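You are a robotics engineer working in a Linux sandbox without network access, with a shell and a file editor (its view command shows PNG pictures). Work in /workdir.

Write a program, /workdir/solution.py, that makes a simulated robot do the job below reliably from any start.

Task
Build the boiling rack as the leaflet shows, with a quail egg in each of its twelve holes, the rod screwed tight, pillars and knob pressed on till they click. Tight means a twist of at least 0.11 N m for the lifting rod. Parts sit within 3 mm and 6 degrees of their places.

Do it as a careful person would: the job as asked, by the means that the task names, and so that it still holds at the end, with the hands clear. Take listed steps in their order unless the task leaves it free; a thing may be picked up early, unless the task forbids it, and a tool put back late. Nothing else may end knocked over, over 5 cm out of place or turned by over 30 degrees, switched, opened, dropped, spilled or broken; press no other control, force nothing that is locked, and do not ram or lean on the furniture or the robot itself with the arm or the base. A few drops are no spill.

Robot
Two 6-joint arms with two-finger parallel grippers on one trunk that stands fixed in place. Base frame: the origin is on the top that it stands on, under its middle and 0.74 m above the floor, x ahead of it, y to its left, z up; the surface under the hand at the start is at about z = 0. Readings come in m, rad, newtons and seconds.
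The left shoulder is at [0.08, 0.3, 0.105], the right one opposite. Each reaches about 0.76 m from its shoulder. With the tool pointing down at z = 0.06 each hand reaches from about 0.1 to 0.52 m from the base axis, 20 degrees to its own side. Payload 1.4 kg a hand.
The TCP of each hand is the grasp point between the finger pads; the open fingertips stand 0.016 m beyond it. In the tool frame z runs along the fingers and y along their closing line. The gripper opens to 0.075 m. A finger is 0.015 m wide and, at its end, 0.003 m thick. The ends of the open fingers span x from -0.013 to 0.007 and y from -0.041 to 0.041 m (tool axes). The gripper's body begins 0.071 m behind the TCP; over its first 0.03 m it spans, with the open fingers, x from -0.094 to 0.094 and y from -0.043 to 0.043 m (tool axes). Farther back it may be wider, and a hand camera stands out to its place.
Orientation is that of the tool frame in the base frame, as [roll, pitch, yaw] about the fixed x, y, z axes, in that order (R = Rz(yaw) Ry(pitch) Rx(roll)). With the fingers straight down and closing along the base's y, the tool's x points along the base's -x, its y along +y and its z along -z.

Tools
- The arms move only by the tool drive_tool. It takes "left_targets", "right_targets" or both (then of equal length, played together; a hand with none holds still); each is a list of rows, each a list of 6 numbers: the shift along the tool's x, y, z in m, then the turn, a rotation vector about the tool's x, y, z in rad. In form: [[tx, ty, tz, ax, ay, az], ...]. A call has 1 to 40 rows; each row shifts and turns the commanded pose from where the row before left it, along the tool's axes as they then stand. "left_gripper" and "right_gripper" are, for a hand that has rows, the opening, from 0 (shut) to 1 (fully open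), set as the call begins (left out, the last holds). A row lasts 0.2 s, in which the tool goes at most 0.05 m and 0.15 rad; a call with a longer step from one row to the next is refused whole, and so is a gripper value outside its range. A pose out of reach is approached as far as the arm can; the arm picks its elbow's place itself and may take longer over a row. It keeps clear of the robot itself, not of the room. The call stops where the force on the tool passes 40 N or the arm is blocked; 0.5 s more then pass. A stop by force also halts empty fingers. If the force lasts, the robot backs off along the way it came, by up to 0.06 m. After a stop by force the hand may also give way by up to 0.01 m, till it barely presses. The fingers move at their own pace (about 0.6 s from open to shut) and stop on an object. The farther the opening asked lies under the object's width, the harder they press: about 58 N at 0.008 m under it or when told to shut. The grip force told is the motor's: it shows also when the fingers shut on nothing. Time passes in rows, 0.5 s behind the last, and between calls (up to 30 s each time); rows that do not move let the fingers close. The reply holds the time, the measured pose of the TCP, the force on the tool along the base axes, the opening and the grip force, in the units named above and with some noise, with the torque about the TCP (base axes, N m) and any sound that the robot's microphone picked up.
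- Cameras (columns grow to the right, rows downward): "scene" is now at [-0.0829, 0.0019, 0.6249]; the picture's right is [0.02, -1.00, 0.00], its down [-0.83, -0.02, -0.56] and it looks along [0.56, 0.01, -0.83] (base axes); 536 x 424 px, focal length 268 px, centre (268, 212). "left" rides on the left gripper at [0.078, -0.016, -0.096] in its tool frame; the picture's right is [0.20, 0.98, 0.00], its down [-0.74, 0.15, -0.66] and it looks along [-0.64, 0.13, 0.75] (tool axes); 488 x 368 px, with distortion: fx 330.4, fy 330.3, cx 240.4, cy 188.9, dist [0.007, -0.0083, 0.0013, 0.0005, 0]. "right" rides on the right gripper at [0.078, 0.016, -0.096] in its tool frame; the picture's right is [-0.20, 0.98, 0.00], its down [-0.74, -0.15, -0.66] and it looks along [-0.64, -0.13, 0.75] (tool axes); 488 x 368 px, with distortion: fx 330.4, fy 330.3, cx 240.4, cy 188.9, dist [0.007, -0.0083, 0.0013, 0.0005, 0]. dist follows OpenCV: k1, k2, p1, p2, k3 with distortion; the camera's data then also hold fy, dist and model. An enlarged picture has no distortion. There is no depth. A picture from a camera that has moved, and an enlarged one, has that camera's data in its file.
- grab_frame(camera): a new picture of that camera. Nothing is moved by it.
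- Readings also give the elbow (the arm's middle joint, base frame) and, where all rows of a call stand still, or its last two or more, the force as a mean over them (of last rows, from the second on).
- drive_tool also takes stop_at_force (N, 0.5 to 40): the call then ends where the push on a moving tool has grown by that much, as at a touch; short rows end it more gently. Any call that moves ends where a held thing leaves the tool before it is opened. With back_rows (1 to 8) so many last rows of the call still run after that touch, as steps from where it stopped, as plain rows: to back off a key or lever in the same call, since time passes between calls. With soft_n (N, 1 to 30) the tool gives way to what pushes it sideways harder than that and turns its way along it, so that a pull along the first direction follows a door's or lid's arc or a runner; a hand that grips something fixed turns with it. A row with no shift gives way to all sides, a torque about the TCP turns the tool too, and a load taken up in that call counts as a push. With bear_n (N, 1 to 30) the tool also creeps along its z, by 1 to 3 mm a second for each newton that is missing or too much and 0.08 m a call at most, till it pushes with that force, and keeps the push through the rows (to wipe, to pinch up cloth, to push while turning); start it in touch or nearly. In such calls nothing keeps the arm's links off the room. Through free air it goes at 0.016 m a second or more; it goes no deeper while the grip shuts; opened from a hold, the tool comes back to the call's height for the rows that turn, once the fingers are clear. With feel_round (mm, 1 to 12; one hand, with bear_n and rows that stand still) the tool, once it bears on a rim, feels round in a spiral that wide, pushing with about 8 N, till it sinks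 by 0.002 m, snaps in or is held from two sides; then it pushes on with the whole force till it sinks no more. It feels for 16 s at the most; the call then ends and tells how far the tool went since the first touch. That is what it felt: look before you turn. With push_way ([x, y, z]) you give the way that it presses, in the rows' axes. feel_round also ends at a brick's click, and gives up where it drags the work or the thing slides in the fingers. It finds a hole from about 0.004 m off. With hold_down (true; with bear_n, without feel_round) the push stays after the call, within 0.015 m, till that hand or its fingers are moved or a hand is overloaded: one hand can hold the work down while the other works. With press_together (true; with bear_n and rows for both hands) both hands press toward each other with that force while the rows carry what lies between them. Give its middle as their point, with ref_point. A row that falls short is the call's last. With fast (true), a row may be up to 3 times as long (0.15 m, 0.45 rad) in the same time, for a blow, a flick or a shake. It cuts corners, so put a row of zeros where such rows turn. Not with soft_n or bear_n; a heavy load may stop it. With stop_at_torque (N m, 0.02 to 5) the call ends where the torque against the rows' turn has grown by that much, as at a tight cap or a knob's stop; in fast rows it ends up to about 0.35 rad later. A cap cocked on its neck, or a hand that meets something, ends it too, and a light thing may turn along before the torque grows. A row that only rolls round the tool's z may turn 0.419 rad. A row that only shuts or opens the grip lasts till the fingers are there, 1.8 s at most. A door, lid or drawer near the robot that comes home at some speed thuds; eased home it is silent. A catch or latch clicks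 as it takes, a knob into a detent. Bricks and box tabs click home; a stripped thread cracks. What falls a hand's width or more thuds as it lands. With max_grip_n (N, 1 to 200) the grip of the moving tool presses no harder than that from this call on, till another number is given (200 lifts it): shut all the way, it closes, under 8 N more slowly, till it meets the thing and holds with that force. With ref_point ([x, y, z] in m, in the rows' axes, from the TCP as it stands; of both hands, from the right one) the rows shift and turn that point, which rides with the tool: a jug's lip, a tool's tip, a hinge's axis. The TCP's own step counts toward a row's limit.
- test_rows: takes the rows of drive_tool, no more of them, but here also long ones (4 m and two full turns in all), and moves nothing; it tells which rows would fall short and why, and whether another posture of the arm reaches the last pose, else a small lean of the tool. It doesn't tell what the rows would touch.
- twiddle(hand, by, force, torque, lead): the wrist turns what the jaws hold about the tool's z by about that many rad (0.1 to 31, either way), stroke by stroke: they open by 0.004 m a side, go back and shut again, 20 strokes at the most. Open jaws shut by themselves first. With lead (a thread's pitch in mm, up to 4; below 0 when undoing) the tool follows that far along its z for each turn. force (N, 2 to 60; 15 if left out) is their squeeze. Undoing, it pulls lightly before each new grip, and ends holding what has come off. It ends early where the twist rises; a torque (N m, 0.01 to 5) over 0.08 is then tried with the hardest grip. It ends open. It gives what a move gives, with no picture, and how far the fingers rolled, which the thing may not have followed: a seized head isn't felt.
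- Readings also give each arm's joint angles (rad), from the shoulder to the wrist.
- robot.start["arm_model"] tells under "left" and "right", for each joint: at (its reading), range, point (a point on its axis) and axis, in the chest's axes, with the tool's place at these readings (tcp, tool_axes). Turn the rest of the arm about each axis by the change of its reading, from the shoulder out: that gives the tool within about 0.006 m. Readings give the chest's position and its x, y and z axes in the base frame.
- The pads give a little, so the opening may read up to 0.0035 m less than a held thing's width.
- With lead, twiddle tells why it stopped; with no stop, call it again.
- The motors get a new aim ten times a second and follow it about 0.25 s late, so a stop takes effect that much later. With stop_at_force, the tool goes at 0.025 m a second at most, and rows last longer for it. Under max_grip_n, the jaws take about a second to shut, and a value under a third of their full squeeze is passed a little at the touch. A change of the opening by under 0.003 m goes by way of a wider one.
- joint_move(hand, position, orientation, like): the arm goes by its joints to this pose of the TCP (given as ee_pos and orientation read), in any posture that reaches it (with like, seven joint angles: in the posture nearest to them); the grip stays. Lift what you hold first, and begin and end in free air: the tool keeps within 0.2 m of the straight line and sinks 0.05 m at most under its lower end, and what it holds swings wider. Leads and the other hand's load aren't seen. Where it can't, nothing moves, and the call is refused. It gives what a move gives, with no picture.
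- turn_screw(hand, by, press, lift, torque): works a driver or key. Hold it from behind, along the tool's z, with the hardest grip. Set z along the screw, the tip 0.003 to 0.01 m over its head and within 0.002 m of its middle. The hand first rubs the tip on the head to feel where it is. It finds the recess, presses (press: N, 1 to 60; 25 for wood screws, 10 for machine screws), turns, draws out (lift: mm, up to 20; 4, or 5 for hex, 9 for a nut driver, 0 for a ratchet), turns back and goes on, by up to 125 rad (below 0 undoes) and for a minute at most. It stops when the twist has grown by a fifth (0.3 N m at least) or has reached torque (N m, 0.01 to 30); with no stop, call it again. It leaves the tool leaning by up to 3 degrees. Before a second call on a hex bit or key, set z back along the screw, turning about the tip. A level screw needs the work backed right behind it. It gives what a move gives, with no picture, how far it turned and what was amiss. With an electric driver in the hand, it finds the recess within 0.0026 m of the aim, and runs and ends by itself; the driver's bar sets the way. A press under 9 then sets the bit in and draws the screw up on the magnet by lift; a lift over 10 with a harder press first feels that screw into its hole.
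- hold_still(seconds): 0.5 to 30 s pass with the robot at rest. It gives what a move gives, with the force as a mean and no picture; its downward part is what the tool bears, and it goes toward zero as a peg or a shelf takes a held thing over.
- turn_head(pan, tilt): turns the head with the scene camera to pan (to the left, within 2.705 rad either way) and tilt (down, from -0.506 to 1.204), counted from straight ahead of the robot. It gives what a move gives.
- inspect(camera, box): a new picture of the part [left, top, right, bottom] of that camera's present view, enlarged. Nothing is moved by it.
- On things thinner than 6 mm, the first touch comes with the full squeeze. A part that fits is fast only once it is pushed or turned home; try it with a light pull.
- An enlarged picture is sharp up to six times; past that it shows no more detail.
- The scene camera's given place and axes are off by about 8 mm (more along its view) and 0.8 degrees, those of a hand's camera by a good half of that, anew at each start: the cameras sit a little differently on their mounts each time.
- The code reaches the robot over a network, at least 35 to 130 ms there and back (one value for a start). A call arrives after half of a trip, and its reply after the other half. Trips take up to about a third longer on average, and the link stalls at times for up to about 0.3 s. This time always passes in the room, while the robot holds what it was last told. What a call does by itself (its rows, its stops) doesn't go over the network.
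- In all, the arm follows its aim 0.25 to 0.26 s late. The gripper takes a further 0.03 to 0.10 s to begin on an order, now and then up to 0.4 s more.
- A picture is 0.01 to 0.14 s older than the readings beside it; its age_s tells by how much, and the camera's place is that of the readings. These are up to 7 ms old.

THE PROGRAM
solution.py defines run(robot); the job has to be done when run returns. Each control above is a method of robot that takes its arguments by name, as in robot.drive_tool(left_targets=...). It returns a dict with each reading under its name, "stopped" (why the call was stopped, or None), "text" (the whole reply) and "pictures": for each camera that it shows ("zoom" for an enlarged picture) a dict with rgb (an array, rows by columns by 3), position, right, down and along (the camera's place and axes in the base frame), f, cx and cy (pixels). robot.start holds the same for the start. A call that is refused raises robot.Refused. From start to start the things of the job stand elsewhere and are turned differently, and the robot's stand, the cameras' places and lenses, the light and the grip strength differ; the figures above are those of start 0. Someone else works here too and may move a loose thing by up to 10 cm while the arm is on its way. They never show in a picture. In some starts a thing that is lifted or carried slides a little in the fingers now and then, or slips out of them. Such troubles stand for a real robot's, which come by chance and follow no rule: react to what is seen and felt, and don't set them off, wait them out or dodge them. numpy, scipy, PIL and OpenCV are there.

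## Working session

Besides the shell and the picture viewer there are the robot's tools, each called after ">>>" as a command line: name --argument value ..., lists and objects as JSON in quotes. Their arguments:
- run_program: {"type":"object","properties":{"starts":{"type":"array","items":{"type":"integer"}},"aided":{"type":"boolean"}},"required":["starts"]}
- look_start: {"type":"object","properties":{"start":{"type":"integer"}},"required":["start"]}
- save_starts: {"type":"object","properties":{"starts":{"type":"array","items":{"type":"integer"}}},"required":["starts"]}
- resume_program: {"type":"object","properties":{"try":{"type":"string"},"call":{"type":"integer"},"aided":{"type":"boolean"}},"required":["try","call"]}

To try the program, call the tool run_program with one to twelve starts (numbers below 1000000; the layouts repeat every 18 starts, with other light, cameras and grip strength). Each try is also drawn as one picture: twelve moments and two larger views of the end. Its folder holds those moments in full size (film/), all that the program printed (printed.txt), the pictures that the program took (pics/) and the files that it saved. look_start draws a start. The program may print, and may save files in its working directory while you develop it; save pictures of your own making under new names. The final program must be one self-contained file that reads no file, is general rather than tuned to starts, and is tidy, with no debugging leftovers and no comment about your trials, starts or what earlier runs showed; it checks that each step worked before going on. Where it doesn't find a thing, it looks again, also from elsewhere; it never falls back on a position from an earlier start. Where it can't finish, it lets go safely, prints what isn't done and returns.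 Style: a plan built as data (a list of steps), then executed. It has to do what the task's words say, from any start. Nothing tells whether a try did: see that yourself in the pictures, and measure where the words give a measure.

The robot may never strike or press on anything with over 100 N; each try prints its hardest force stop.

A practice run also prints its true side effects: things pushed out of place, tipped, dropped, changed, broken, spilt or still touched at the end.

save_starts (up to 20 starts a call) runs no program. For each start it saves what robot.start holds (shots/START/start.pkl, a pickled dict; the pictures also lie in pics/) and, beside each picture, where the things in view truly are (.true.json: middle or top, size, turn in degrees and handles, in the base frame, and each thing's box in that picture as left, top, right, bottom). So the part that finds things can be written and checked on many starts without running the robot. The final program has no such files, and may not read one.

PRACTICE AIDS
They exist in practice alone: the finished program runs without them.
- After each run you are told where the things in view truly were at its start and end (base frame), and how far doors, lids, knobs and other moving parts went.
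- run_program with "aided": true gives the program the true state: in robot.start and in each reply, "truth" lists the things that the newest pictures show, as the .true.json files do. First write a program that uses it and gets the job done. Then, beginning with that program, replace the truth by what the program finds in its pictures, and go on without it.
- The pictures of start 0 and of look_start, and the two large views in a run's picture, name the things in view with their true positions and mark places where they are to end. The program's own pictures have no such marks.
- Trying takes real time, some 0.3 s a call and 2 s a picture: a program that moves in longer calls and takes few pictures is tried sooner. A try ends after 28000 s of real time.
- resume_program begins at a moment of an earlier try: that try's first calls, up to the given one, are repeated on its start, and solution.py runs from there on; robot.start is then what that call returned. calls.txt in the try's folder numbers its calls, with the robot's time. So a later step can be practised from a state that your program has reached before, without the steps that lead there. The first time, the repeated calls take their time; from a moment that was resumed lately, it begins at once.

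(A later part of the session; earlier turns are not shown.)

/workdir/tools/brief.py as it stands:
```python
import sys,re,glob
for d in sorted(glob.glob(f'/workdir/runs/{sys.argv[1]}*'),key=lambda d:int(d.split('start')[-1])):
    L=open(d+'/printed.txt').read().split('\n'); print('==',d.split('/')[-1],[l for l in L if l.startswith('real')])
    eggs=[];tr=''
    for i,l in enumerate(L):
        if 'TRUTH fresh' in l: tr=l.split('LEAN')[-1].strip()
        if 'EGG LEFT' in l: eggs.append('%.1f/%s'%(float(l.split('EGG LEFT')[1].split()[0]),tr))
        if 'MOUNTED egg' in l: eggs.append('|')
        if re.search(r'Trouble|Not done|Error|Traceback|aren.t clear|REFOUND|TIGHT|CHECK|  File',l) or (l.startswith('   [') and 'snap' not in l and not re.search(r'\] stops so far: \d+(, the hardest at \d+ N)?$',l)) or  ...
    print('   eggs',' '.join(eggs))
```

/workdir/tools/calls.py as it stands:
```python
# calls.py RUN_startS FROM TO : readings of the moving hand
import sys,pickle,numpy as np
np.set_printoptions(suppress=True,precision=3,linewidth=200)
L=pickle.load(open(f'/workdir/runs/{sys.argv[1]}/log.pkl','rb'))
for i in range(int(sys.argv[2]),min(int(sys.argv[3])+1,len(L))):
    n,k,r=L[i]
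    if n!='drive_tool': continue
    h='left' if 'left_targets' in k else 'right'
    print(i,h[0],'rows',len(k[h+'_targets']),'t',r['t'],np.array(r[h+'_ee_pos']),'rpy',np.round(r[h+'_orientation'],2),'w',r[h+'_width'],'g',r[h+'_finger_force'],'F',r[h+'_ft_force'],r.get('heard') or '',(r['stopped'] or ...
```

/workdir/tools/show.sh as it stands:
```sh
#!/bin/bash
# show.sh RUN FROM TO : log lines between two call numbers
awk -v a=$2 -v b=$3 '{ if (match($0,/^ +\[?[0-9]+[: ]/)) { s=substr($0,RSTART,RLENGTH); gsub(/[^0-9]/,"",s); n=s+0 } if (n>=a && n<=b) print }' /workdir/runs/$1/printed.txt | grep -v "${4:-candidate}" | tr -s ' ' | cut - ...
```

>>> run_program --starts '[214,210,211,212,213,216,217,219,221,224,226,232]' --aided false

```text
start 214: the program ran to its end; ended at 1086 s after 769 calls; force stops 0; side effects: none; picture: runs/027_start214/film.png
truly, at the start (base frame, m): egg rack base middle [0.17, 0.012, 0.016], turned -90.0 degrees; upper egg tier middle [0.434, 0.306, 0.01], turned -96.0 degrees; fresh quail egg middle [0.248, 0.265, 0.023], turned 113.0 degrees; fresh quail egg middle [0.296, 0.253, 0.023], turned 125.0 degrees; fresh quail egg middle [0.236, 0.216, 0.023], turned 35.0 degrees; fresh quail egg middle [0.284, 0.204, 0.023], turned 169.0 degrees; fresh quail egg middle [0.224, 0.168, 0.023], turned -9.0 degrees; fresh quail egg middle [0.272, 0.156, 0.023], turned -160.0 degrees; fresh quail egg middle [0.303, -0.163, 0.023], turned -2.0 degrees; fresh quail egg middle [0.353, -0.161, 0.023], turned 4.0 degrees; fresh quail egg middle [0.304, -0.213, 0.023], turned 7.0 degrees; fresh quail egg middle [0.355, -0.211, 0.023], turned 112.0 degrees; fresh quail egg middle [0.306, -0.263, 0.023], turned -138.0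 degrees; fresh quail egg middle [0.356, -0.261, 0.023], turned 63.0 degrees; rack pillar middle [0.191, -0.107, 0.028], turned 55.0 degrees; rack pillar middle [0.373, -0.017, 0.028], turned 24.0 degrees
truly, at the end (base frame, m): egg rack base middle [0.167, 0.011, 0.016], turned -98.0 degrees; upper egg tier middle [0.167, 0.011, 0.071], turned 143.0 degrees; fresh quail egg middle [0.129, 0.04, 0.073], turned -112.0 degrees; fresh quail egg middle [0.174, 0.059, 0.073], turned 149.0 degrees; fresh quail egg middle [0.212, 0.03, 0.073], turned -18.0 degrees; fresh quail egg middle [0.173, 0.059, 0.024], turned -32.0 degrees; fresh quail egg middle [0.205, -0.018, 0.024], turned 15.0 degrees; fresh quail egg middle [0.205, -0.018, 0.073], turned -38.0 degrees; fresh quail egg middle [0.123, -0.007, 0.073], turned 154.0 degrees; fresh quail egg middle [0.161, -0.037, 0.073], turned 103.0 degrees; rack pillar middle [0.234, 0.002, 0.043], turned 46.0 degrees; rack pillar middle [0.141, 0.074, 0.043], turned -13.0 degrees; lifting rod middle [0.167, 0.011, 0.078], turned -38.0 degrees; rack knob middle [0.167, 0.011, 0.143], turned -167.0 degrees; pot support arm middle [0.285, 0.459, 0.073], turned -90.0 degrees; pot support arm middle [0.34, 0.459, 0.073], turned -90.0 degrees

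start 210: the program ran to its end; ended at 1131 s after 839 calls; force stops 0; side effects: none; picture: runs/027_start210/film.png
truly, at the start (base frame, m): egg rack base middle [0.376, 0.047, 0.016], turned -93.0 degrees; upper egg tier middle [0.443, 0.297, 0.01], turned -96.0 degrees; fresh quail egg middle [0.135, 0.161, 0.023], turned 163.0 degrees; fresh quail egg middle [0.175, 0.191, 0.023], turned 175.0 degrees; fresh quail egg middle [0.165, 0.121, 0.023], turned 86.0 degrees; fresh quail egg middle [0.205, 0.151, 0.023], turned -141.0 degrees; fresh quail egg middle [0.194, 0.081, 0.023], turned 42.0 degrees; fresh quail egg middle [0.235, 0.111, 0.023], turned -110.0 degrees; fresh quail egg middle [0.142, -0.107, 0.023], turned 13.0 degrees; fresh quail egg middle [0.19, -0.092, 0.023], turned 19.0 degrees; fresh quail egg middle [0.157, -0.155, 0.023], turned 22.0 degrees; fresh quail egg middle [0.205, -0.14, 0.023], turned 128.0 degrees; fresh quail egg middle [0.172, -0.203, 0.023], turned -123.0 degrees; fresh quail egg middle [0.219, -0.188, 0.023], turned 78.0 degrees; rack pillar middle [0.28, -0.109, 0.028], turned -89.0 degrees; rack pillar middle [0.237, -0.03, 0.028], turned 104.0 degrees
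truly, at the end (base frame, m): egg rack base middle [0.377, 0.049, 0.016], turned -100.0 degrees; upper egg tier middle [0.377, 0.05, 0.071], turned 140.0 degrees; fresh quail egg middle [0.341, 0.081, 0.073], turned -28.0 degrees; fresh quail egg middle [0.332, 0.033, 0.073], turned 28.0 degrees; fresh quail egg middle [0.423, 0.066, 0.073], turned -115.0 degrees; fresh quail egg middle [0.341, 0.08, 0.024], turned -96.0 degrees; fresh quail egg middle [0.414, 0.019, 0.073], turned 3.0 degrees; fresh quail egg middle [0.386, 0.097, 0.073], turned -31.0 degrees; fresh quail egg middle [0.369, 0.002, 0.024], turned -165.0 degrees; fresh quail egg middle [0.369, 0.003, 0.073], turned -103.0 degrees; fresh quail egg middle [0.414, 0.018, 0.024], turned -8.0 degrees; rack pillar middle [0.333, -0.003, 0.043], turned 39.0 degrees; lifting rod middle [0.377, 0.049, 0.078], turned -70.0 degrees; rack knob middle [0.377, 0.049, 0.143], turned -5.0 degrees; pot support arm middle [0.285, 0.459, 0.073], turned -90.0 degrees; pot support arm middle [0.34, 0.459, 0.073], turned -90.0 degrees

start 211: the program ran to its end; ended at 1168 s after 913 calls; force stops 0; side effects: none; picture: runs/027_start211/film.png
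truly, at the start (base frame, m): egg rack base middle [0.353, -0.061, 0.016], turned -91.0 degrees; upper egg tier middle [0.445, 0.189, 0.01], turned -79.0 degrees; fresh quail egg middle [0.129, 0.153, 0.023], turned 131.0 degrees; fresh quail egg middle [0.179, 0.157, 0.023], turned 143.0 degrees; fresh quail egg middle [0.133, 0.103, 0.023], turned 54.0 degrees; fresh quail egg middle [0.183, 0.107, 0.023], turned -173.0 degrees; fresh quail egg middle [0.137, 0.053, 0.023], turned 9.0 degrees; fresh quail egg middle [0.187, 0.057, 0.023], turned -142.0 degrees; fresh quail egg middle [0.252, -0.201, 0.023], turned -8.0 degrees; fresh quail egg middle [0.302, -0.204, 0.023], turned -2.0 degrees; fresh quail egg middle [0.249, -0.251, 0.023], turned 2.0 degrees; fresh quail egg middle [0.299, -0.254, 0.023], turned 107.0 degrees; fresh quail egg middle [0.246, -0.301, 0.023], turned -143.0 degrees; fresh quail egg middle [0.296, -0.304, 0.023], turned 58.0 degrees; rack pillar middle [0.325, 0.077, 0.028], turned 54.0 degrees; rack pillar middle [0.227, -0.003, 0.028], turned 67.0 degrees
truly, at the end (base frame, m): egg rack base middle [0.402, -0.01, 0.016], turned -95.0 degrees; upper egg tier middle [0.401, -0.01, 0.071], turned -95.0 degrees; fresh quail egg middle [0.362, 0.017, 0.024], turned 93.0 degrees; fresh quail egg middle [0.405, 0.038, 0.073], turned 28.0 degrees; fresh quail egg middle [0.445, 0.011, 0.073], turned -16.0 degrees; fresh quail egg middle [0.362, 0.018, 0.073], turned -146.0 degrees; fresh quail egg middle [0.358, -0.03, 0.073], turned 93.0 degrees; fresh quail egg middle [0.397, -0.057, 0.073], turned 68.0 degrees; fresh quail egg middle [0.441, -0.037, 0.073], turned 79.0 degrees; rack pillar middle [0.469, -0.016, 0.043], turned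 66.0 degrees; rack pillar middle [0.373, 0.051, 0.043], turned 108.0 degrees; rack pillar middle [0.363, -0.066, 0.043], turned -99.0 degrees; lifting rod middle [0.402, -0.01, 0.078], turned -38.0 degrees; rack knob middle [0.402, -0.01, 0.143], turned 56.0 degrees; pot support arm middle [0.285, 0.359, 0.073], turned -90.0 degrees; pot support arm middle [0.34, 0.359, 0.073], turned -90.0 degrees

start 212: the program ran to its end; ended at 1125 s after 866 calls; force stops 0; side effects: none; picture: runs/027_start212/film.png
truly, at the start (base frame, m): egg rack base middle [0.421, 0.041, 0.016], turned -92.0 degrees; upper egg tier middle [0.444, 0.223, 0.01], turned -94.0 degrees; fresh quail egg middle [0.173, 0.215, 0.023], turned 106.0 degrees; fresh quail egg middle [0.22, 0.197, 0.023], turned 118.0 degrees; fresh quail egg middle [0.155, 0.168, 0.023], turned 29.0 degrees; fresh quail egg middle [0.202, 0.15, 0.023], turned 162.0 degrees; fresh quail egg middle [0.138, 0.121, 0.023], turned -15.0 degrees; fresh quail egg middle [0.184, 0.103, 0.023], turned -167.0 degrees; fresh quail egg middle [0.242, -0.111, 0.023], turned -1.0 degrees; fresh quail egg middle [0.292, -0.108, 0.023], turned 5.0 degrees; fresh quail egg middle [0.245, -0.161, 0.023], turned 9.0 degrees; fresh quail egg middle [0.296, -0.158, 0.023], turned 114.0 degrees; fresh quail egg middle [0.249, -0.211, 0.023], turned -136.0 degrees; fresh quail egg middle [0.298, -0.208, 0.023], turned 65.0 degrees; rack pillar middle [0.237, -0.053, 0.028], turned -25.0 degrees; rack pillar middle [0.154, -0.1, 0.028], turned 125.0 degrees
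truly, at the end (base frame, m): egg rack base middle [0.413, 0.041, 0.016], turned -100.0 degrees; upper egg tier middle [0.413, 0.042, 0.071], turned -100.0 degrees; fresh quail egg middle [0.368, 0.026, 0.073], turned -52.0 degrees; fresh quail egg middle [0.376, 0.073, 0.073], turned -45.0 degrees; fresh quail egg middle [0.459, 0.058, 0.024], turned 114.0 degrees; fresh quail egg middle [0.458, 0.058, 0.073], turned -8.0 degrees; fresh quail egg middle [0.449, 0.011, 0.073], turned 5.0 degrees; fresh quail egg middle [0.422, 0.089, 0.073], turned 12.0 degrees; fresh quail egg middle [0.45, 0.011, 0.024], turned 169.0 degrees; fresh quail egg middle [0.368, 0.026, 0.024], turned -96.0 degrees; fresh quail egg middle [0.404, -0.005, 0.073], turned 121.0 degrees; rack pillar middle [0.48, 0.029, 0.043], turned -4.0 degrees; rack pillar middle [0.369, -0.01, 0.043], turned 100.0 degrees; lifting rod middle [0.413, 0.041, 0.078], turned -43.0 degrees; rack knob middle [0.413, 0.041, 0.143], turned -34.0 degrees; pot support arm middle [0.285, 0.459, 0.073], turned -90.0 degrees

start 213: the program ran to its end; ended at 1024 s after 807 calls; force stops 0; side effects: none; picture: runs/027_start213/film.png
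truly, at the start (base frame, m): egg rack base middle [0.302, 0.068, 0.016], turned 94.0 degrees; upper egg tier middle [0.431, 0.295, 0.01], turned -98.0 degrees; fresh quail egg middle [0.25, 0.315, 0.023], turned 119.0 degrees; fresh quail egg middle [0.299, 0.308, 0.023], turned 131.0 degrees; fresh quail egg middle [0.243, 0.265, 0.023], turned 42.0 degrees; fresh quail egg middle [0.292, 0.258, 0.023], turned 175.0 degrees; fresh quail egg middle [0.236, 0.216, 0.023], turned -3.0 degrees; fresh quail egg middle [0.286, 0.209, 0.023], turned -154.0 degrees; fresh quail egg middle [0.224, -0.102, 0.023], turned -23.0 degrees; fresh quail egg middle [0.272, -0.118, 0.023], turned -17.0 degrees; fresh quail egg middle [0.208, -0.149, 0.023], turned -13.0 degrees; fresh quail egg middle [0.256, -0.165, 0.023], turned 92.0 degrees; fresh quail egg middle [0.193, -0.197, 0.023], turned -159.0 degrees; fresh quail egg middle [0.24, -0.213, 0.023], turned 42.0 degrees; rack pillar middle [0.461, -0.063, 0.028], turned 145.0 degrees; rack pillar middle [0.517, -0.211, 0.028], turned -122.0 degrees
truly, at the end (base frame, m): egg rack base middle [0.301, 0.063, 0.016], turned 85.0 degrees; upper egg tier middle [0.301, 0.063, 0.071], turned -155.0 degrees; fresh quail egg middle [0.305, 0.111, 0.073], turned 137.0 degrees; fresh quail egg middle [0.261, 0.091, 0.073], turned 83.0 degrees; fresh quail egg middle [0.344, 0.083, 0.024], turned 165.0 degrees; fresh quail egg middle [0.34, 0.036, 0.073], turned 86.0 degrees; fresh quail egg middle [0.344, 0.084, 0.073], turned 52.0 degrees; fresh quail egg middle [0.297, 0.016, 0.073], turned -54.0 degrees; fresh quail egg middle [0.257, 0.043, 0.073], turned 68.0 degrees; fresh quail egg middle [0.297, 0.015, 0.024],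 turned 44.0 degrees; rack pillar middle [0.34, 0.119, 0.043], turned -175.0 degrees; rack pillar middle [0.233, 0.068, 0.043], turned -81.0 degrees; rack pillar middle [0.33, 0.001, 0.043], turned 166.0 degrees; lifting rod middle [0.301, 0.063, 0.078], turned -21.0 degrees; rack knob middle [0.301, 0.063, 0.143], turned 25.0 degrees; pot support arm middle [0.285, 0.459, 0.073], turned -90.0 degrees

start 216: the program ran to its end; ended at 992 s after 720 calls; force stops 0; side effects: none; picture: runs/027_start216/film.png
truly, at the start (base frame, m): egg rack base middle [0.277, 0.055, 0.016], turned -95.0 degrees; upper egg tier middle [0.396, 0.265, 0.01], turned 102.0 degrees; fresh quail egg middle [0.164, 0.29, 0.023], turned 133.0 degrees; fresh quail egg middle [0.213, 0.296, 0.023], turned 145.0 degrees; fresh quail egg middle [0.169, 0.24, 0.023], turned 56.0 degrees; fresh quail egg middle [0.219, 0.246, 0.023], turned -171.0 degrees; fresh quail egg middle [0.175, 0.191, 0.023], turned 12.0 degrees; fresh quail egg middle [0.225, 0.196, 0.023], turned -140.0 degrees; fresh quail egg middle [0.138, -0.108, 0.023], turned 4.0 degrees; fresh quail egg middle [0.187, -0.101, 0.023], turned 10.0 degrees; fresh quail egg middle [0.145, -0.157, 0.023], turned 13.0 degrees; fresh quail egg middle [0.194, -0.15, 0.023], turned 119.0 degrees; fresh quail egg middle [0.152, -0.207, 0.023], turned -132.0 degrees; fresh quail egg middle [0.201, -0.2, 0.023], turned 69.0 degrees; rack pillar middle [0.478, 0.031, 0.028], turned 116.0 degrees; rack pillar middle [0.443, -0.104, 0.036], turned -7.0 degrees
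truly, at the end (base frame, m): egg rack base middle [0.276, 0.056, 0.016], turned -99.0 degrees; upper egg tier middle [0.276, 0.057, 0.071], turned 21.0 degrees; fresh quail egg middle [0.239, 0.087, 0.073], turned -43.0 degrees; fresh quail egg middle [0.284, 0.104, 0.073], turned -122.0 degrees; fresh quail egg middle [0.232, 0.04, 0.073], turned -93.0 degrees; fresh quail egg middle [0.314, 0.026, 0.073], turned 61.0 degrees; fresh quail egg middle [0.321, 0.074, 0.073], turned -38.0 degrees; fresh quail egg middle [0.231, 0.039, 0.024], turned -26.0 degrees; fresh quail egg middle [0.313, 0.026, 0.024], turned -108.0 degrees; fresh quail egg middle [0.269, 0.009, 0.073], turned -63.0 degrees; rack pillar middle [0.251, 0.12, 0.043], turned 47.0 degrees; rack pillar middle [0.233, 0.003, 0.043], turned -59.0 degrees; lifting rod middle [0.276, 0.056, 0.078], turned -41.0 degrees; rack knob middle [0.276, 0.056, 0.143], turned 170.0 degrees; pot support arm middle [0.235, 0.459, 0.073], turned -90.0 degrees; pot support arm middle [0.29, 0.459, 0.073], turned -90.0 degrees

start 217: the program ran to its end; ended at 1181 s after 809 calls; force stops 0; side effects: none; picture: runs/027_start217/film.png
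truly, at the start (base frame, m): egg rack base middle [0.355, -0.04, 0.016], turned -89.0 degrees; upper egg tier middle [0.433, 0.179, 0.01], turned -172.0 degrees; fresh quail egg middle [0.165, 0.205, 0.023], turned 149.0 degrees; fresh quail egg middle [0.211, 0.223, 0.023], turned 161.0 degrees; fresh quail egg middle [0.184, 0.158, 0.023], turned 71.0 degrees; fresh quail egg middle [0.23, 0.177, 0.023], turned -155.0 degrees; fresh quail egg middle [0.202, 0.112, 0.023], turned 27.0 degrees; fresh quail egg middle [0.249, 0.131, 0.023], turned -124.0 degrees; fresh quail egg middle [0.211, -0.211, 0.023], turned 6.0 degrees; fresh quail egg middle [0.26, -0.203, 0.023], turned 12.0 degrees; fresh quail egg middle [0.219, -0.261, 0.023], turned 15.0 degrees; fresh quail egg middle [0.268, -0.252, 0.023], turned 120.0 degrees; fresh quail egg middle [0.228, -0.31, 0.023], turned -130.0 degrees; fresh quail egg middle [0.277, -0.302, 0.023], turned 71.0 degrees; rack pillar middle [0.19, -0.015, 0.028], turned -57.0 degrees; rack pillar middle [0.452, -0.121, 0.007], turned -180.0 degrees
truly, at the end (base frame, m): egg rack base middle [0.357, -0.04, 0.016], turned -97.0 degrees; upper egg tier middle [0.357, -0.04, 0.071], turned 143.0 degrees; fresh quail egg middle [0.351, -0.088, 0.073], turned 63.0 degrees; fresh quail egg middle [0.313, -0.059, 0.073], turned -4.0 degrees; fresh quail egg middle [0.395, -0.069, 0.073], turned 110.0 degrees; fresh quail egg middle [0.319, -0.011, 0.073], turned 28.0 degrees; fresh quail egg middle [0.363, 0.008, 0.073], turned 5.0 degrees; fresh quail egg middle [0.401, -0.021, 0.073], turned 99.0 degrees; rack pillar middle [0.316, -0.095, 0.043], turned -54.0 degrees; rack pillar middle [0.33, 0.022, 0.043], turned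 -10.0 degrees; lifting rod middle [0.357, -0.04, 0.078], turned -53.0 degrees; rack knob middle [0.357, -0.04, 0.143], turned 135.0 degrees; pot support arm middle [0.285, 0.359, 0.073], turned -90.0 degrees; pot support arm middle [0.34, 0.359, 0.073], turned -90.0 degrees; pot support arm middle [0.395, 0.359, 0.073], turned -90.0 degrees; arm holder middle [0.34, 0.355, 0.026], turned -90.0 degrees

start 219: the program ran to its end; ended at 1089 s after 878 calls; force stops 0; side effects: none; picture: runs/027_start219/film.png
truly, at the start (base frame, m): egg rack base middle [0.273, -0.07, 0.016], turned -94.0 degrees; upper egg tier middle [0.443, 0.14, 0.01], turned -104.0 degrees; fresh quail egg middle [0.226, 0.193, 0.023], turned 114.0 degrees; fresh quail egg middle [0.275, 0.182, 0.023], turned 126.0 degrees; fresh quail egg middle [0.215, 0.144, 0.023], turned 37.0 degrees; fresh quail egg middle [0.264, 0.133, 0.023], turned 170.0 degrees; fresh quail egg middle [0.204, 0.095, 0.023], turned -7.0 degrees; fresh quail egg middle [0.253, 0.084, 0.023], turned -159.0 degrees; fresh quail egg middle [0.236, -0.242, 0.023], turned -2.0 degrees; fresh quail egg middle [0.286, -0.241, 0.023], turned 3.0 degrees; fresh quail egg middle [0.238, -0.292, 0.023], turned 7.0 degrees; fresh quail egg middle [0.288, -0.291, 0.023], turned 112.0 degrees; fresh quail egg middle [0.239, -0.342, 0.023], turned -138.0 degrees; fresh quail egg middle [0.289, -0.341, 0.023], turned 63.0 degrees; rack pillar middle [0.119, -0.189, 0.028], turned -175.0 degrees; rack pillar middle [0.634, -0.324, 0.028], turned -79.0 degrees
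truly, at the end (base frame, m): egg rack base middle [0.184, -0.08, 0.016], turned -85.0 degrees; upper egg tier middle [0.184, -0.08, 0.071], turned 155.0 degrees; fresh quail egg middle [0.223, -0.052, 0.073], turned -141.0 degrees; fresh quail egg middle [0.14, -0.059, 0.073], turned -54.0 degrees; fresh quail egg middle [0.18, -0.032, 0.073], turned 123.0 degrees; fresh quail egg middle [0.228, -0.099, 0.073], turned -55.0 degrees; fresh quail egg middle [0.145, -0.108, 0.073], turned 91.0 degrees; fresh quail egg middle [0.189, -0.127, 0.073], turned -65.0 degrees; fresh quail egg middle [0.145, -0.107, 0.024], turned -110.0 degrees; fresh quail egg middle [0.188, -0.128, 0.024], turned -62.0 degrees; rack pillar middle [0.145, -0.024, 0.043], turned 85.0 degrees; lifting rod middle [0.184, -0.08, 0.078], turned -60.0 degrees; rack knob middle [0.184, -0.08, 0.143], turned 61.0 degrees; pot support arm middle [0.285, 0.359, 0.073], turned -90.0 degrees; pot support arm middle [0.34, 0.359, 0.073], turned -90.0 degrees; pot support arm middle [0.395, 0.359, 0.073], turned -90.0 degrees

start 221: the program ran to its end; ended at 1162 s after 888 calls; force stops 0; side effects: none; picture: runs/027_start221/film.png
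truly, at the start (base frame, m): egg rack base middle [0.345, -0.244, 0.016], turned -94.0 degrees; upper egg tier middle [0.433, -0.02, 0.01], turned -89.0 degrees; fresh quail egg middle [0.147, -0.037, 0.023], turned 94.0 degrees; fresh quail egg middle [0.189, -0.064, 0.023], turned 106.0 degrees; fresh quail egg middle [0.12, -0.079, 0.023], turned 17.0 degrees; fresh quail egg middle [0.162, -0.106, 0.023], turned 150.0 degrees; fresh quail egg middle [0.093, -0.121, 0.023], turned -27.0 degrees; fresh quail egg middle [0.136, -0.148, 0.023], turned -179.0 degrees; fresh quail egg middle [0.158, -0.421, 0.023], turned 6.0 degrees; fresh quail egg middle [0.207, -0.412, 0.023], turned 12.0 degrees; fresh quail egg middle [0.167, -0.47, 0.023], turned 16.0 degrees; fresh quail egg middle [0.216, -0.461, 0.023], turned 121.0 degrees; fresh quail egg middle [0.176, -0.519, 0.023], turned -130.0 degrees; fresh quail egg middle [0.225, -0.51, 0.023], turned 71.0 degrees; rack pillar middle [0.444, -0.533, 0.036], turned 77.0 degrees; rack pillar middle [0.299, -0.385, 0.028], turned 45.0 degrees
truly, at the end (base frame, m): egg rack base middle [0.345, -0.244, 0.016], turned -98.0 degrees; upper egg tier middle [0.345, -0.244, 0.071], turned -98.0 degrees; fresh quail egg middle [0.339, -0.292, 0.073], turned -34.0 degrees; fresh quail egg middle [0.352, -0.197, 0.073], turned 97.0 degrees; fresh quail egg middle [0.301, -0.262, 0.073], turned 91.0 degrees; fresh quail egg middle [0.383, -0.273, 0.073], turned -25.0 degrees; fresh quail egg middle [0.389, -0.226, 0.073], turned 84.0 degrees; fresh quail egg middle [0.307, -0.215, 0.073], turned -21.0 degrees; fresh quail egg middle [0.307, -0.215, 0.024], turned 72.0 degrees; rack pillar middle [0.412, -0.254,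 0.043], turned 67.0 degrees; rack pillar middle [0.319, -0.182, 0.043], turned -76.0 degrees; lifting rod middle [0.345, -0.244, 0.078], turned -66.0 degrees; rack knob middle [0.345, -0.244, 0.143], turned 143.0 degrees; small gas cylinder middle [0.341, 0.33, 0.089], turned -90.0 degrees; pot support arm middle [0.285, 0.159, 0.073], turned -90.0 degrees; pot support arm middle [0.34, 0.159, 0.073], turned -90.0 degrees

start 224: the program ran to its end; ended at 1652 s after 1245 calls; force stops 0; side effects: none; picture: runs/027_start224/film.png
truly, at the start (base frame, m): egg rack base middle [0.216, 0.052, 0.016], turned 87.0 degrees; upper egg tier middle [0.439, 0.266, 0.01], turned 2.0 degrees; fresh quail egg middle [0.153, 0.287, 0.023], turned 161.0 degrees; fresh quail egg middle [0.194, 0.315, 0.023], turned 173.0 degrees; fresh quail egg middle [0.182, 0.245, 0.023], turned 84.0 degrees; fresh quail egg middle [0.223, 0.274, 0.023], turned -143.0 degrees; fresh quail egg middle [0.21, 0.204, 0.023], turned 40.0 degrees; fresh quail egg middle [0.251, 0.233, 0.023], turned -112.0 degrees; fresh quail egg middle [0.231, -0.104, 0.023], turned 9.0 degrees; fresh quail egg middle [0.28, -0.092, 0.023], turned 15.0 degrees; fresh quail egg middle [0.243, -0.152, 0.023], turned 18.0 degrees; fresh quail egg middle [0.292, -0.141, 0.023], turned 124.0 degrees; fresh quail egg middle [0.254, -0.201, 0.023], turned -127.0 degrees; fresh quail egg middle [0.303, -0.19, 0.023], turned 74.0 degrees; rack pillar middle [0.528, 0.154, 0.028], turned 71.0 degrees; rack pillar middle [0.522, -0.154, 0.028], turned 29.0 degrees
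truly, at the end (base frame, m): egg rack base middle [0.153, 0.073, 0.016], turned 82.0 degrees; upper egg tier middle [0.153, 0.073, 0.071], turned -38.0 degrees; fresh quail egg middle [0.114, 0.103, 0.073], turned -11.0 degrees; fresh quail egg middle [0.159, 0.121, 0.073], turned -90.0 degrees; fresh quail egg middle [0.108, 0.055, 0.073], turned 36.0 degrees; fresh quail egg middle [0.197, 0.091, 0.024], turned -125.0 degrees; fresh quail egg middle [0.197, 0.091, 0.073], turned -166.0 degrees; fresh quail egg middle [0.146, 0.026, 0.073], turned -95.0 degrees; fresh quail egg middle [0.19, 0.044, 0.073], turned -4.0 degrees; fresh quail egg middle [0.146, 0.025, 0.024], turned -28.0 degrees; rack pillar middle [0.194, 0.126, 0.043], turned -57.0 degrees; rack pillar middle [0.178, 0.01, 0.043], turned 86.0 degrees; lifting rod middle [0.153, 0.073, 0.078], turned -31.0 degrees; rack knob middle [0.153, 0.073, 0.143], turned -71.0 degrees; pot support arm middle [0.285, 0.459, 0.073], turned -90.0 degrees; pot support arm middle [0.34, 0.459, 0.073], turned -90.0 degrees

start 226: the program ran to its end; ended at 1184 s after 943 calls; force stops 0; side effects: none; picture: runs/027_start226/film.png
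truly, at the start (base frame, m): egg rack base middle [0.253, 0.033, 0.016], turned 161.0 degrees; upper egg tier middle [0.441, 0.299, 0.01], turned -99.0 degrees; fresh quail egg middle [0.248, 0.334, 0.023], turned 114.0 degrees; fresh quail egg middle [0.297, 0.322, 0.023], turned 126.0 degrees; fresh quail egg middle [0.237, 0.285, 0.023], turned 36.0 degrees; fresh quail egg middle [0.285, 0.274, 0.023], turned 169.0 degrees; fresh quail egg middle [0.225, 0.237, 0.023], turned -8.0 degrees; fresh quail egg middle [0.274, 0.225, 0.023], turned -160.0 degrees; fresh quail egg middle [0.27, -0.149, 0.023], turned -1.0 degrees; fresh quail egg middle [0.32, -0.147, 0.023], turned 4.0 degrees; fresh quail egg middle [0.272, -0.199, 0.023], turned 8.0 degrees; fresh quail egg middle [0.322, -0.197, 0.023], turned 113.0 degrees; fresh quail egg middle [0.275, -0.249, 0.023], turned -137.0 degrees; fresh quail egg middle [0.324, -0.247, 0.023], turned 64.0 degrees; rack pillar middle [0.512, -0.227, 0.028], turned 96.0 degrees; rack pillar middle [0.483, 0.04, 0.028], turned -5.0 degrees
truly, at the end (base frame, m): egg rack base middle [0.208, -0.039, 0.016], turned 160.0 degrees; upper egg tier middle [0.209, -0.039, 0.071], turned 160.0 degrees; fresh quail egg middle [0.217, -0.086, 0.073], turned 6.0 degrees; fresh quail egg middle [0.172, -0.07, 0.073], turned -39.0 degrees; fresh quail egg middle [0.164, -0.022, 0.073], turned -53.0 degrees; fresh quail egg middle [0.2, 0.009, 0.073], turned -109.0 degrees; fresh quail egg middle [0.246, -0.008, 0.073], turned 69.0 degrees; rack pillar middle [0.275, -0.027, 0.043], turned -180.0 degrees; rack pillar middle [0.185, -0.102, 0.043], turned -66.0 degrees; rack pillar middle [0.165, 0.014, 0.043], turned -16.0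 degrees; lifting rod middle [0.208, -0.039, 0.078], turned -53.0 degrees; rack knob middle [0.208, -0.039, 0.143], turned 65.0 degrees; pot support arm middle [0.285, 0.459, 0.073], turned -90.0 degrees; pot support arm middle [0.34, 0.459, 0.073], turned -90.0 degrees; pot support arm middle [0.395, 0.459, 0.073], turned -90.0 degrees; pulp egg holder middle [0.259, 0.279, 0.007], turned -104.0 degrees

start 232: the program ran to its end; ended at 1034 s after 755 calls; force stops 0; side effects: none; picture: runs/027_start232/film.png
truly, at the start (base frame, m): egg rack base middle [0.17, 0.012, 0.016], turned -90.0 degrees; upper egg tier middle [0.434, 0.306, 0.01], turned -96.0 degrees; fresh quail egg middle [0.248, 0.265, 0.023], turned 113.0 degrees; fresh quail egg middle [0.296, 0.253, 0.023], turned 125.0 degrees; fresh quail egg middle [0.236, 0.216, 0.023], turned 35.0 degrees; fresh quail egg middle [0.284, 0.204, 0.023], turned 169.0 degrees; fresh quail egg middle [0.224, 0.168, 0.023], turned -9.0 degrees; fresh quail egg middle [0.272, 0.156, 0.023], turned -160.0 degrees; fresh quail egg middle [0.303, -0.163, 0.023], turned -2.0 degrees; fresh quail egg middle [0.353, -0.161, 0.023], turned 4.0 degrees; fresh quail egg middle [0.304, -0.213, 0.023], turned 7.0 degrees; fresh quail egg middle [0.355, -0.211, 0.023], turned 112.0 degrees; fresh quail egg middle [0.306, -0.263, 0.023], turned -138.0 degrees; fresh quail egg middle [0.356, -0.261, 0.023], turned 63.0 degrees; rack pillar middle [0.191, -0.107, 0.028], turned 55.0 degrees; rack pillar middle [0.373, -0.017, 0.028], turned 24.0 degrees
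truly, at the end (base frame, m): egg rack base middle [0.173, 0.013, 0.016], turned -90.0 degrees; upper egg tier middle [0.173, 0.013, 0.071], turned 151.0 degrees; fresh quail egg middle [0.131, 0.036, 0.024], turned 60.0 degrees; fresh quail egg middle [0.215, 0.037, 0.073], turned 136.0 degrees; fresh quail egg middle [0.172, 0.061, 0.024], turned -23.0 degrees; fresh quail egg middle [0.172, 0.061, 0.073], turned -44.0 degrees; fresh quail egg middle [0.131, 0.036, 0.073], turned -163.0 degrees; fresh quail egg middle [0.215, -0.011, 0.073], turned 41.0 degrees; fresh quail egg middle [0.174, -0.035, 0.073], turned 106.0 degrees; fresh quail egg middle [0.132, -0.012, 0.073], turned 14.0 degrees; rack pillar middle [0.139, 0.071, 0.043], turned 167.0 degrees; lifting rod middle [0.173, 0.013, 0.078], turned -30.0 degrees; rack knob middle [0.173, 0.013, 0.143], turned -167.0 degrees; pot support arm middle [0.285, 0.459, 0.073], turned -90.0 degrees; pot support arm middle [0.34, 0.459, 0.073], turned -90.0 degrees; pot support arm middle [0.395, 0.459, 0.073], turned -90.0 degrees
```

```bash
cd /workdir; python3 tools/brief.py 027 140 | grep -v "^ *$\|TIGHT\|option 16 cost [0-4]\." | sed 's/\/ |//g' | head -70
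```

```text
== 027_start210 ['real 2785 cpu 286 calls 839']
    [745 drive_tool] right hand out of reach, approached as far as the arm can: row 6 (row 6: the arm would meet the robot's body; short by 0.0
    [747 drive_tool] right hand out of reach, approached as far as the arm can: row 2 (row 2: the arm would meet the robot's body; short by 0.0
    [749 drive_tool] right hand out of reach, approached as far as the arm can: row 2 (row 2: the arm would meet the robot's body; short by 0.0
   Trouble in the step 'stand six eggs in the upper tier': the hand is caught beside the egg
    758: REFOUND upper tier [-0.21 1.98 0. 0. 0. 0.04]
   eggs 1.2 1.5 1.0 0.4 2.7 1.3 1.1 0.3 1.2 1.8 1.4 0.5
== 027_start211 ['real 2884 cpu 257 calls 913']
   Trouble in the step 'look the table over': the head camera doesn't find the base
   eggs 1.7 2.9 0.5 2.2 0.8 0.3 0.5 1.7 1.3 2.5 1.1 0.2
== 027_start212 ['real 2857 cpu 252 calls 866']
   eggs 1.6 0.6 0.9 3.0 1.4 0.3 3.8/ 0.6 1.5 1.6 2.1 1.1 1.0
== 027_start213 ['real 2782 cpu 214 calls 807']
   eggs 0.1 0.8 1.0 0.6 0.6 2.4 2.4 0.2 0.4 0.1 2.0 1.5
== 027_start214 ['real 2835 cpu 251 calls 769']
   eggs 0.7 0.9 1.8 3.0 0.4 1.7 1.0 0.4 0.2 0.6 1.6 0.4
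== 027_start216 ['real 2476 cpu 197 calls 720']
   eggs 0.4 0.7 2.3 0.6 3.8 2.1 0.6 0.5 1.1 1.4 0.5 0.4
== 027_start217 ['real 2835 cpu 287 calls 809']
   eggs 0.9 1.1 1.0 0.3 0.9 0.9 1.0 0.2 0.8 0.7 2.0 1.1
== 027_start219 ['real 2798 cpu 244 calls 878']
   Trouble in the step 'look the table over': the head camera doesn't find the base
   eggs 0.9 0.4 1.4 1.5 1.4 0.9 1.2 0.2 0.1 3.0 1.2 0.9
== 027_start221 ['real 2917 cpu 505 calls 888']
    114: travel left option 16 cost 13.476
    144: travel left option 16 cost 12.966
   Trouble in the step 'lay the upper tier on the pillars': the upper tier isn't where it should be
    423: REFOUND base [-0.93 -1.66 0. 0. 0. -0.26]
    427: REFOUND upper tier [-58.49 11.55 0. 0. 0. 0.83]
   eggs 0.4 3.4 2.2 1.2 0.7 0.6 1.1 0.8 1.2 0.8 1.8 1.1
== 027_start224 ['real 4082 cpu 552 calls 1245']
   Trouble in the step 'look the table over': the head camera doesn't find the base
    [389 drive_tool] left hand out of reach, approached as far as the arm can: row 3 (row 3: the arm would meet the robot's body; short by 0.00
    [391 drive_tool] left hand out of reach, approached as far as the arm can: row 1 (row 1: the arm would meet the robot's body; short by 0.00
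    [393 drive_tool] left hand out of reach, approached as far as the arm can: row 1 (row 1: the arm would meet the robot's body; short by 0.00
   Trouble in the step 'stand six eggs in the base': the hand is caught beside the egg
    402: REFOUND base [0.43 2.84 0. 0. 0. 0.03]
    406: REFOUND upper tier [ 0.16 0.1 0. 0. 0. -0.01]
   Trouble in the step 'lay the upper tier on the pillars': the upper tier doesn't sink onto the pillars
    519: REFOUND base [ 0.11 0.04 0. -0.01 -0.05 0.24]
   Trouble in the step 'lay the upper tier on the pillars': the upper tier doesn't sink onto the pillars
    584: REFOUND base [ 0.08 0.09 0. -0.03 -0.05 0.02]
    588: REFOUND upper tier [-0.22 -0.38 0. -0.24 0.12 0.28]
   Trouble in the step 'lay the upper tier on the pillars': the upper tier doesn't sink onto the pillars
    652: REFOUND base [ 0.07 0.12 0. -0.04 -0.08 -0.01]
   Trouble in the step 'lay the upper tier on the pillars': the upper tier doesn't sink onto the pillars
    714: REFOUND base [ 0.05 0.13 0. -0.03 -0.07 0. ]
    718: REFOUND upper tier [-0.58 0.38 0. -0.29 0.47 0.55]
    [958 drive_tool] stopped in row 20 (left hand): the torque grew by the amount asked; the commanded pose is now the measured one
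    [1094 drive_tool] left hand out of reach, approached as far as the arm can: row 14 (row 14: the arm would meet the robot's body; short by 0
   Trouble in the step 'stand six eggs in the upper tier': the left arm was stopped on its way
    1102: REFOUND upper tier [0.83 0.71 0. 0. 0. 0.26]
    [1121 drive_tool] left hand out of reach, approached as far as the arm can: row 6 (row 6: the arm would meet the robot's body; short by 0.0
    [1123 drive_tool] left hand out of reach, approached as far as the arm can: row 1 (row 1: the arm would meet the robot's body; short by 0.0
    [1130 drive_tool] left hand out of reach, approached as far as the arm can: row 2 (row 2: the arm would meet the robot's body; short by 0.0
   Trouble in the step 'stand six eggs in the upper tier': the left arm was stopped on its way
    [1137 drive_tool] left hand out of reach, approached as far as the arm can: row 1 (row 1: the arm would meet the robot's body; short by 0.0
   Trouble in the step 'stand six eggs in the upper tier': the egg can't be set down
    1145: REFOUND upper tier [-0.07 -0. 0. 0. 0. -0. ]
    [1164 drive_tool] left hand out of reach, approached as far as the arm can: row 2 (row 2: the arm would meet the robot's body; short by 0.0
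    [1166 drive_tool] left hand out of reach, approached as far as the arm can: row 1 (row 1: the arm would meet the robot's body; short by 0.0
    [1168 drive_tool] left hand out of reach, approached as far as the arm can: row 1 (row 1: the arm would meet the robot's body; short by 0.0
    [1170 drive_tool] left hand out of reach, approached as far as the arm can: row 1 (row 1: the arm would meet the robot's body; short by 0.0
    [1172 drive_tool] left hand out of reach, approached as far as the arm can: row 1 (row 1: the arm would meet the robot's body; short by 0.0
    [1174 drive_tool] left hand out of reach, approached as far as the arm can: row 1 (row 1: the arm would meet the robot's body; short by 0.0
    [1176 drive_tool] left hand out of reach, approached as far as the arm can: row 1 (row 1: the arm would meet the robot's body; short by 0.0
    [1178 drive_tool] left hand out of reach, approached as far as the arm can: row 1 (row 1: the arm would meet the robot's body; short by 0.0
    [1180 drive_tool] left hand out of reach, approached as far as the arm can: row 1 (row 1: the arm would meet the robot's body; short by 0.0
    [1182 drive_tool] left hand out of reach, approached as far as the arm can: row 1 (row 1: the arm would meet the robot's body; short by 0.0
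    [1184 drive_tool] left hand out of reach, approached as far as the arm can: row 1 (row 1: the arm would meet the robot's body; short by 0.0
```

```bash
cd /workdir; python3 tools/brief.py 027 140 | grep -v "^ *$\|TIGHT\|option 16 cost [0-4]\.\|out of reach" | sed 's/\/ |//g' | tail -11; grep -v "candidate\|stops so\|head sees" runs/027_start224/printed.txt | awk '/stand six eggs in the base$/{p=1} p' | grep "TIER\|set in\|plan\|Trouble\|MOUNTED" | tr -s ' ' | cut -c1-110 | awk '/MOUNTED/{print;exit}1' | sed -n '1,14p;$p' ; echo ...;  tools/show.sh 027_start224 745 790 "candidate\|stops so\|head sees\|pick err\|see " 110 | head -16; grep PRESSED runs/027_start224/printed.txt | tr -s ' ' | tr '\n' ' '
```

```text
   Trouble in the step 'stand six eggs in the upper tier': the egg can't be set down
    1145: REFOUND upper tier [-0.07 -0. 0. 0. 0. -0. ]
   eggs 0.9 0.5 0.7 0.8 1.4 1.6 0.9 1.3 1.7 1.2 0.6 3.3
== 027_start226 ['real 2939 cpu 288 calls 943']
   Trouble in the step 'look the table over': the head camera doesn't find the base
   Trouble in the step 'press the three pillars onto the base': the pillar has slid to the fingertips
    266: REFOUND base [ 0.75 -1.21 0. 0. 0. 0.35]
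    270: REFOUND upper tier [ 0. -0. 0. 0. 0. 0.]
   eggs 1.3 2.5 1.1 0.1 0.3 1.2 1.3 1.9 0.5 0.8 0.5 2.1
== 027_start232 ['real 2733 cpu 247 calls 755']
   eggs 2.0 0.3 0.3 0.8 0.4 1.5 1.1 0.7 1.3 0.7 0.7 1.8
 482: plan upper tier [0.45 0.26 0. ] 2.309 left [270. 0.] [0.17 0.06 0.06]
 499: set in [ 0.15 0.21 -4.88] turn [-0.04 -0.57 -0.09] lag -0.743 slop 3.693
 502: TIER [-0.15 0.26 -3.07] [ 0.1 -0.59 -0.09]
 505: TIER [-0.23 0.36 -2.8 ] [ 0.05 -0.6 -0.19]
 508: TIER [-0.3 0.24 -1.9 ] [ 0.46 -0.57 -0.14]
 511: TIER [-0.4 0.28 -1.63] [ 0.4 -0.38 -0.32]
Trouble in the step 'lay the upper tier on the pillars': the upper tier doesn't sink onto the pillars
 555: set in [-0.03 0.57 -6.76] turn [ 0.02 -0.02 0.1 ] lag 1.349 slop 3.707
 558: TIER [-0.22 0.48 -2.36] [ 0.24 -0.01 0.03]
 561: TIER [-0.28 0.48 -1.98] [ 0.41 -0.01 0.06]
 564: TIER [-0.27 0.44 -1.86] [ 0.63 -0.09 0.02]
 567: TIER [-0.22 0.43 -2.05] [ 0.72 -0.09 0.06]
Trouble in the step 'lay the upper tier on the pillars': the upper tier doesn't sink onto the pillars
 610: plan upper tier [0.46 0.26 0. ] 3.356 left [300. 0.] [0.17 0.07 0.06]
 811: MOUNTED upper tier None
...
 747: gripped 23.4 59.0
 749: travel left option 16 cost 2.636
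 753: line up [ 2.94 -2.35] air 17.777 turn [-1.14 1.02 0.63]
 756: line up [ 0.52 -3.63] air 0.639 turn [-0.89 0.64 0.15]
 759: line up [-0.13 -3.71] air 0.68 turn [-0.92 0.61 0.26]
 762: line up [ 0.33 -1.41] air 2.938 turn [-0.41 0.3 0.17]
 765: line up [-0.65 0.95] air 4.845 turn [-0.08 0.37 0.16]
 768: set in [ -2.94 2.49 -11.18] turn [ 0.44 0.4 -0.01] lag 5.679 slop 3.695
 771: set in [ -2.73 2.29 -10.52] turn [ 0.8 0.37 -0.09] lag 7.743 slop 3.728
 774: set in [ -2.51 2.38 -10.95] turn [ 0.81 0.46 -0.01] lag 9.693 slop 3.733
 778: line up [-1.91 0.89] air 4.817 turn [-0.27 -0.28 -0.06]
 781: line up [0.76 0.18] air 2.362 turn [-0.36 -0.33 -0.09]
 784: set in [ -0.11 2.39 -10.68] turn [ 0.6 0.04 -0.03] lag 5.206 slop 3.753
 787: set in [ -0.2 2.1 -10.96] turn [1.15 0.34 0.02] lag 7.584 slop 3.775
 790: set in [ -0.18 1.96 -11.15] turn [1.35 0.47 0.02] lag 9.805 slop 3.796
 196: PRESSED True  235: PRESSED True  282: PRESSED True  1239: PRESSED True 
```

```bash
cd /workdir; grep -h ": TIER" runs/027_start224/printed.txt | tail -11 | tr -s ' '; echo; for d in runs/02[567]_*; do echo -n "${d:5:3}_${d:14}:"; grep -h ": TIER" $d/printed.txt | sed -E 's/.*TIER \[([^]]*)\].*/\1/' | awk '{printf " %.1f",$3}'; echo -n " | "; done; echo; python3 tools/calls.py 027_start224 497 512 | cut -c1-130; python3 tools/calls.py 027_start224 553 568 | cut -c1-130; python3 tools/pic.py 2 1.0 027 224:510 224:566 >/dev/null
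```

```text
 564: TIER [-0.27 0.44 -1.86] [ 0.63 -0.09 0.02]
 567: TIER [-0.22 0.43 -2.05] [ 0.72 -0.09 0.06]
 635: TIER [-0.26 0.25 -2.21] [0.22 0.45 0.05]
 638: TIER [-0.14 0.23 -2.24] [0.3 0.39 0.09]
 641: TIER [-0.01 0.27 -2.09] [0.55 0.16 0.13]
 644: TIER [-0.04 0.15 -1.68] [0.56 0.08 0.08]
 688: TIER [-0.18 0.17 -2.14] [0.11 0.14 0.28]
 691: TIER [-0.2 0.12 -1.59] [0.03 0.16 0.28]
 694: TIER [-0.07 0.12 -1.72] [0.39 0.13 0.3 ]
 697: TIER [-0.05 0.06 -1.53] [0.51 0.15 0.32]
 809: TIER [ 0.33 -0.7 -1.03] [ 0.46 0.42 -0.01]

025_108: -1.8 -1.1 | 025_109: -0.3 | 025_110: -0.5 | 025_111: -0.2 | 025_113: -2.4 -0.4 | 025_116: -1.1 | 025_118: -2.3 -0.2 | 025_119: -0.2 | 025_121: -0.8 | 025_122: -0.4 | 025_124: -0.9 | 025_125: -0.3 | 026_200: -2.9 -0.3 | 026_201: -0.2 | 026_202: -0.4 | 026_203: -0.2 | 026_204: -0.7 | 026_205: -0.7 | 026_206: -1.2 | 026_207: -0.4 | 026_208: -0.5 | 026_209: -0.2 | 026_214: | 026_215: -1.0 | 027_210: -0.2 | 027_211: -0.5 | 027_212: -0.6 | 027_213: -0.8 | 027_214: -1.0 | 027_216: -0.7 | 027_217: -0.3 | 027_219: -0.3 | 027_221: -0.5 | 027_224: -3.1 -2.8 -1.9 -1.6 -2.4 -2.0 -1.9 -2.0 -2.2 -2.2 -2.1 -1.7 -2.1 -1.6 -1.7 -1.5 -1.0 | 027_226: -0.3 | 027_232: -0.5 | 
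497 l rows 9 t 652.7 [0.146 0.061 0.087] rpy [3.14 0.04 1.03] w 0.0236 g 59.0 F [-1.0, 0.7, -4.7]  
500 l rows 8 t 655.3 [0.145 0.061 0.085] rpy [3.13 0.05 1.03] w 0.0236 g 59.0 F [0.0, 0.4, -0.7]  
503 l rows 8 t 657.9 [0.145 0.06  0.085] rpy [3.13 0.05 1.03] w 0.0236 g 59.2 F [-0.6, -0.5, 1.0]  
506 l rows 8 t 660.4 [0.145 0.06  0.085] rpy [3.13 0.05 1.03] w 0.0236 g 59.5 F [-2.2, 0.2, 3.1]  
509 l rows 8 t 663.0 [0.146 0.06  0.084] rpy [3.13 0.04 1.03] w 0.0236 g 59.1 F [-2.3, -0.1, 4.2]  
512 l rows 1 t 664.1 [0.146 0.06  0.084] rpy [3.13 0.04 1.03] w 0.0236 g 59.1 F [-2.0, -0.3, 4.5]  
553 l rows 9 t 715.4 [0.145 0.061 0.089] rpy [3.13 0.03 1.03] w 0.0236 g 59.0 F [-0.5, 0.2, -3.3]  
556 l rows 8 t 718.0 [0.146 0.06  0.085] rpy [3.13 0.03 1.03] w 0.0236 g 58.7 F [-0.7, -0.1, -0.3]  
559 l rows 8 t 720.5 [0.145 0.06  0.085] rpy [3.12 0.03 1.03] w 0.0236 g 59.1 F [-0.3, -0.5, 2.1]  
562 l rows 8 t 723.1 [0.145 0.06  0.084] rpy [3.12 0.04 1.03] w 0.0236 g 59.5 F [0.4, -0.7, 3.7]  
565 l rows 8 t 725.6 [0.146 0.06  0.084] rpy [3.12 0.04 1.03] w 0.0236 g 59.1 F [-1.0, -1.8, 4.4]  
568 l rows 1 t 726.8 [0.146 0.06  0.084] rpy [3.12 0.04 1.03] w 0.0236 g 58.9 F [-0.5, -1.6, 3.9]  
```

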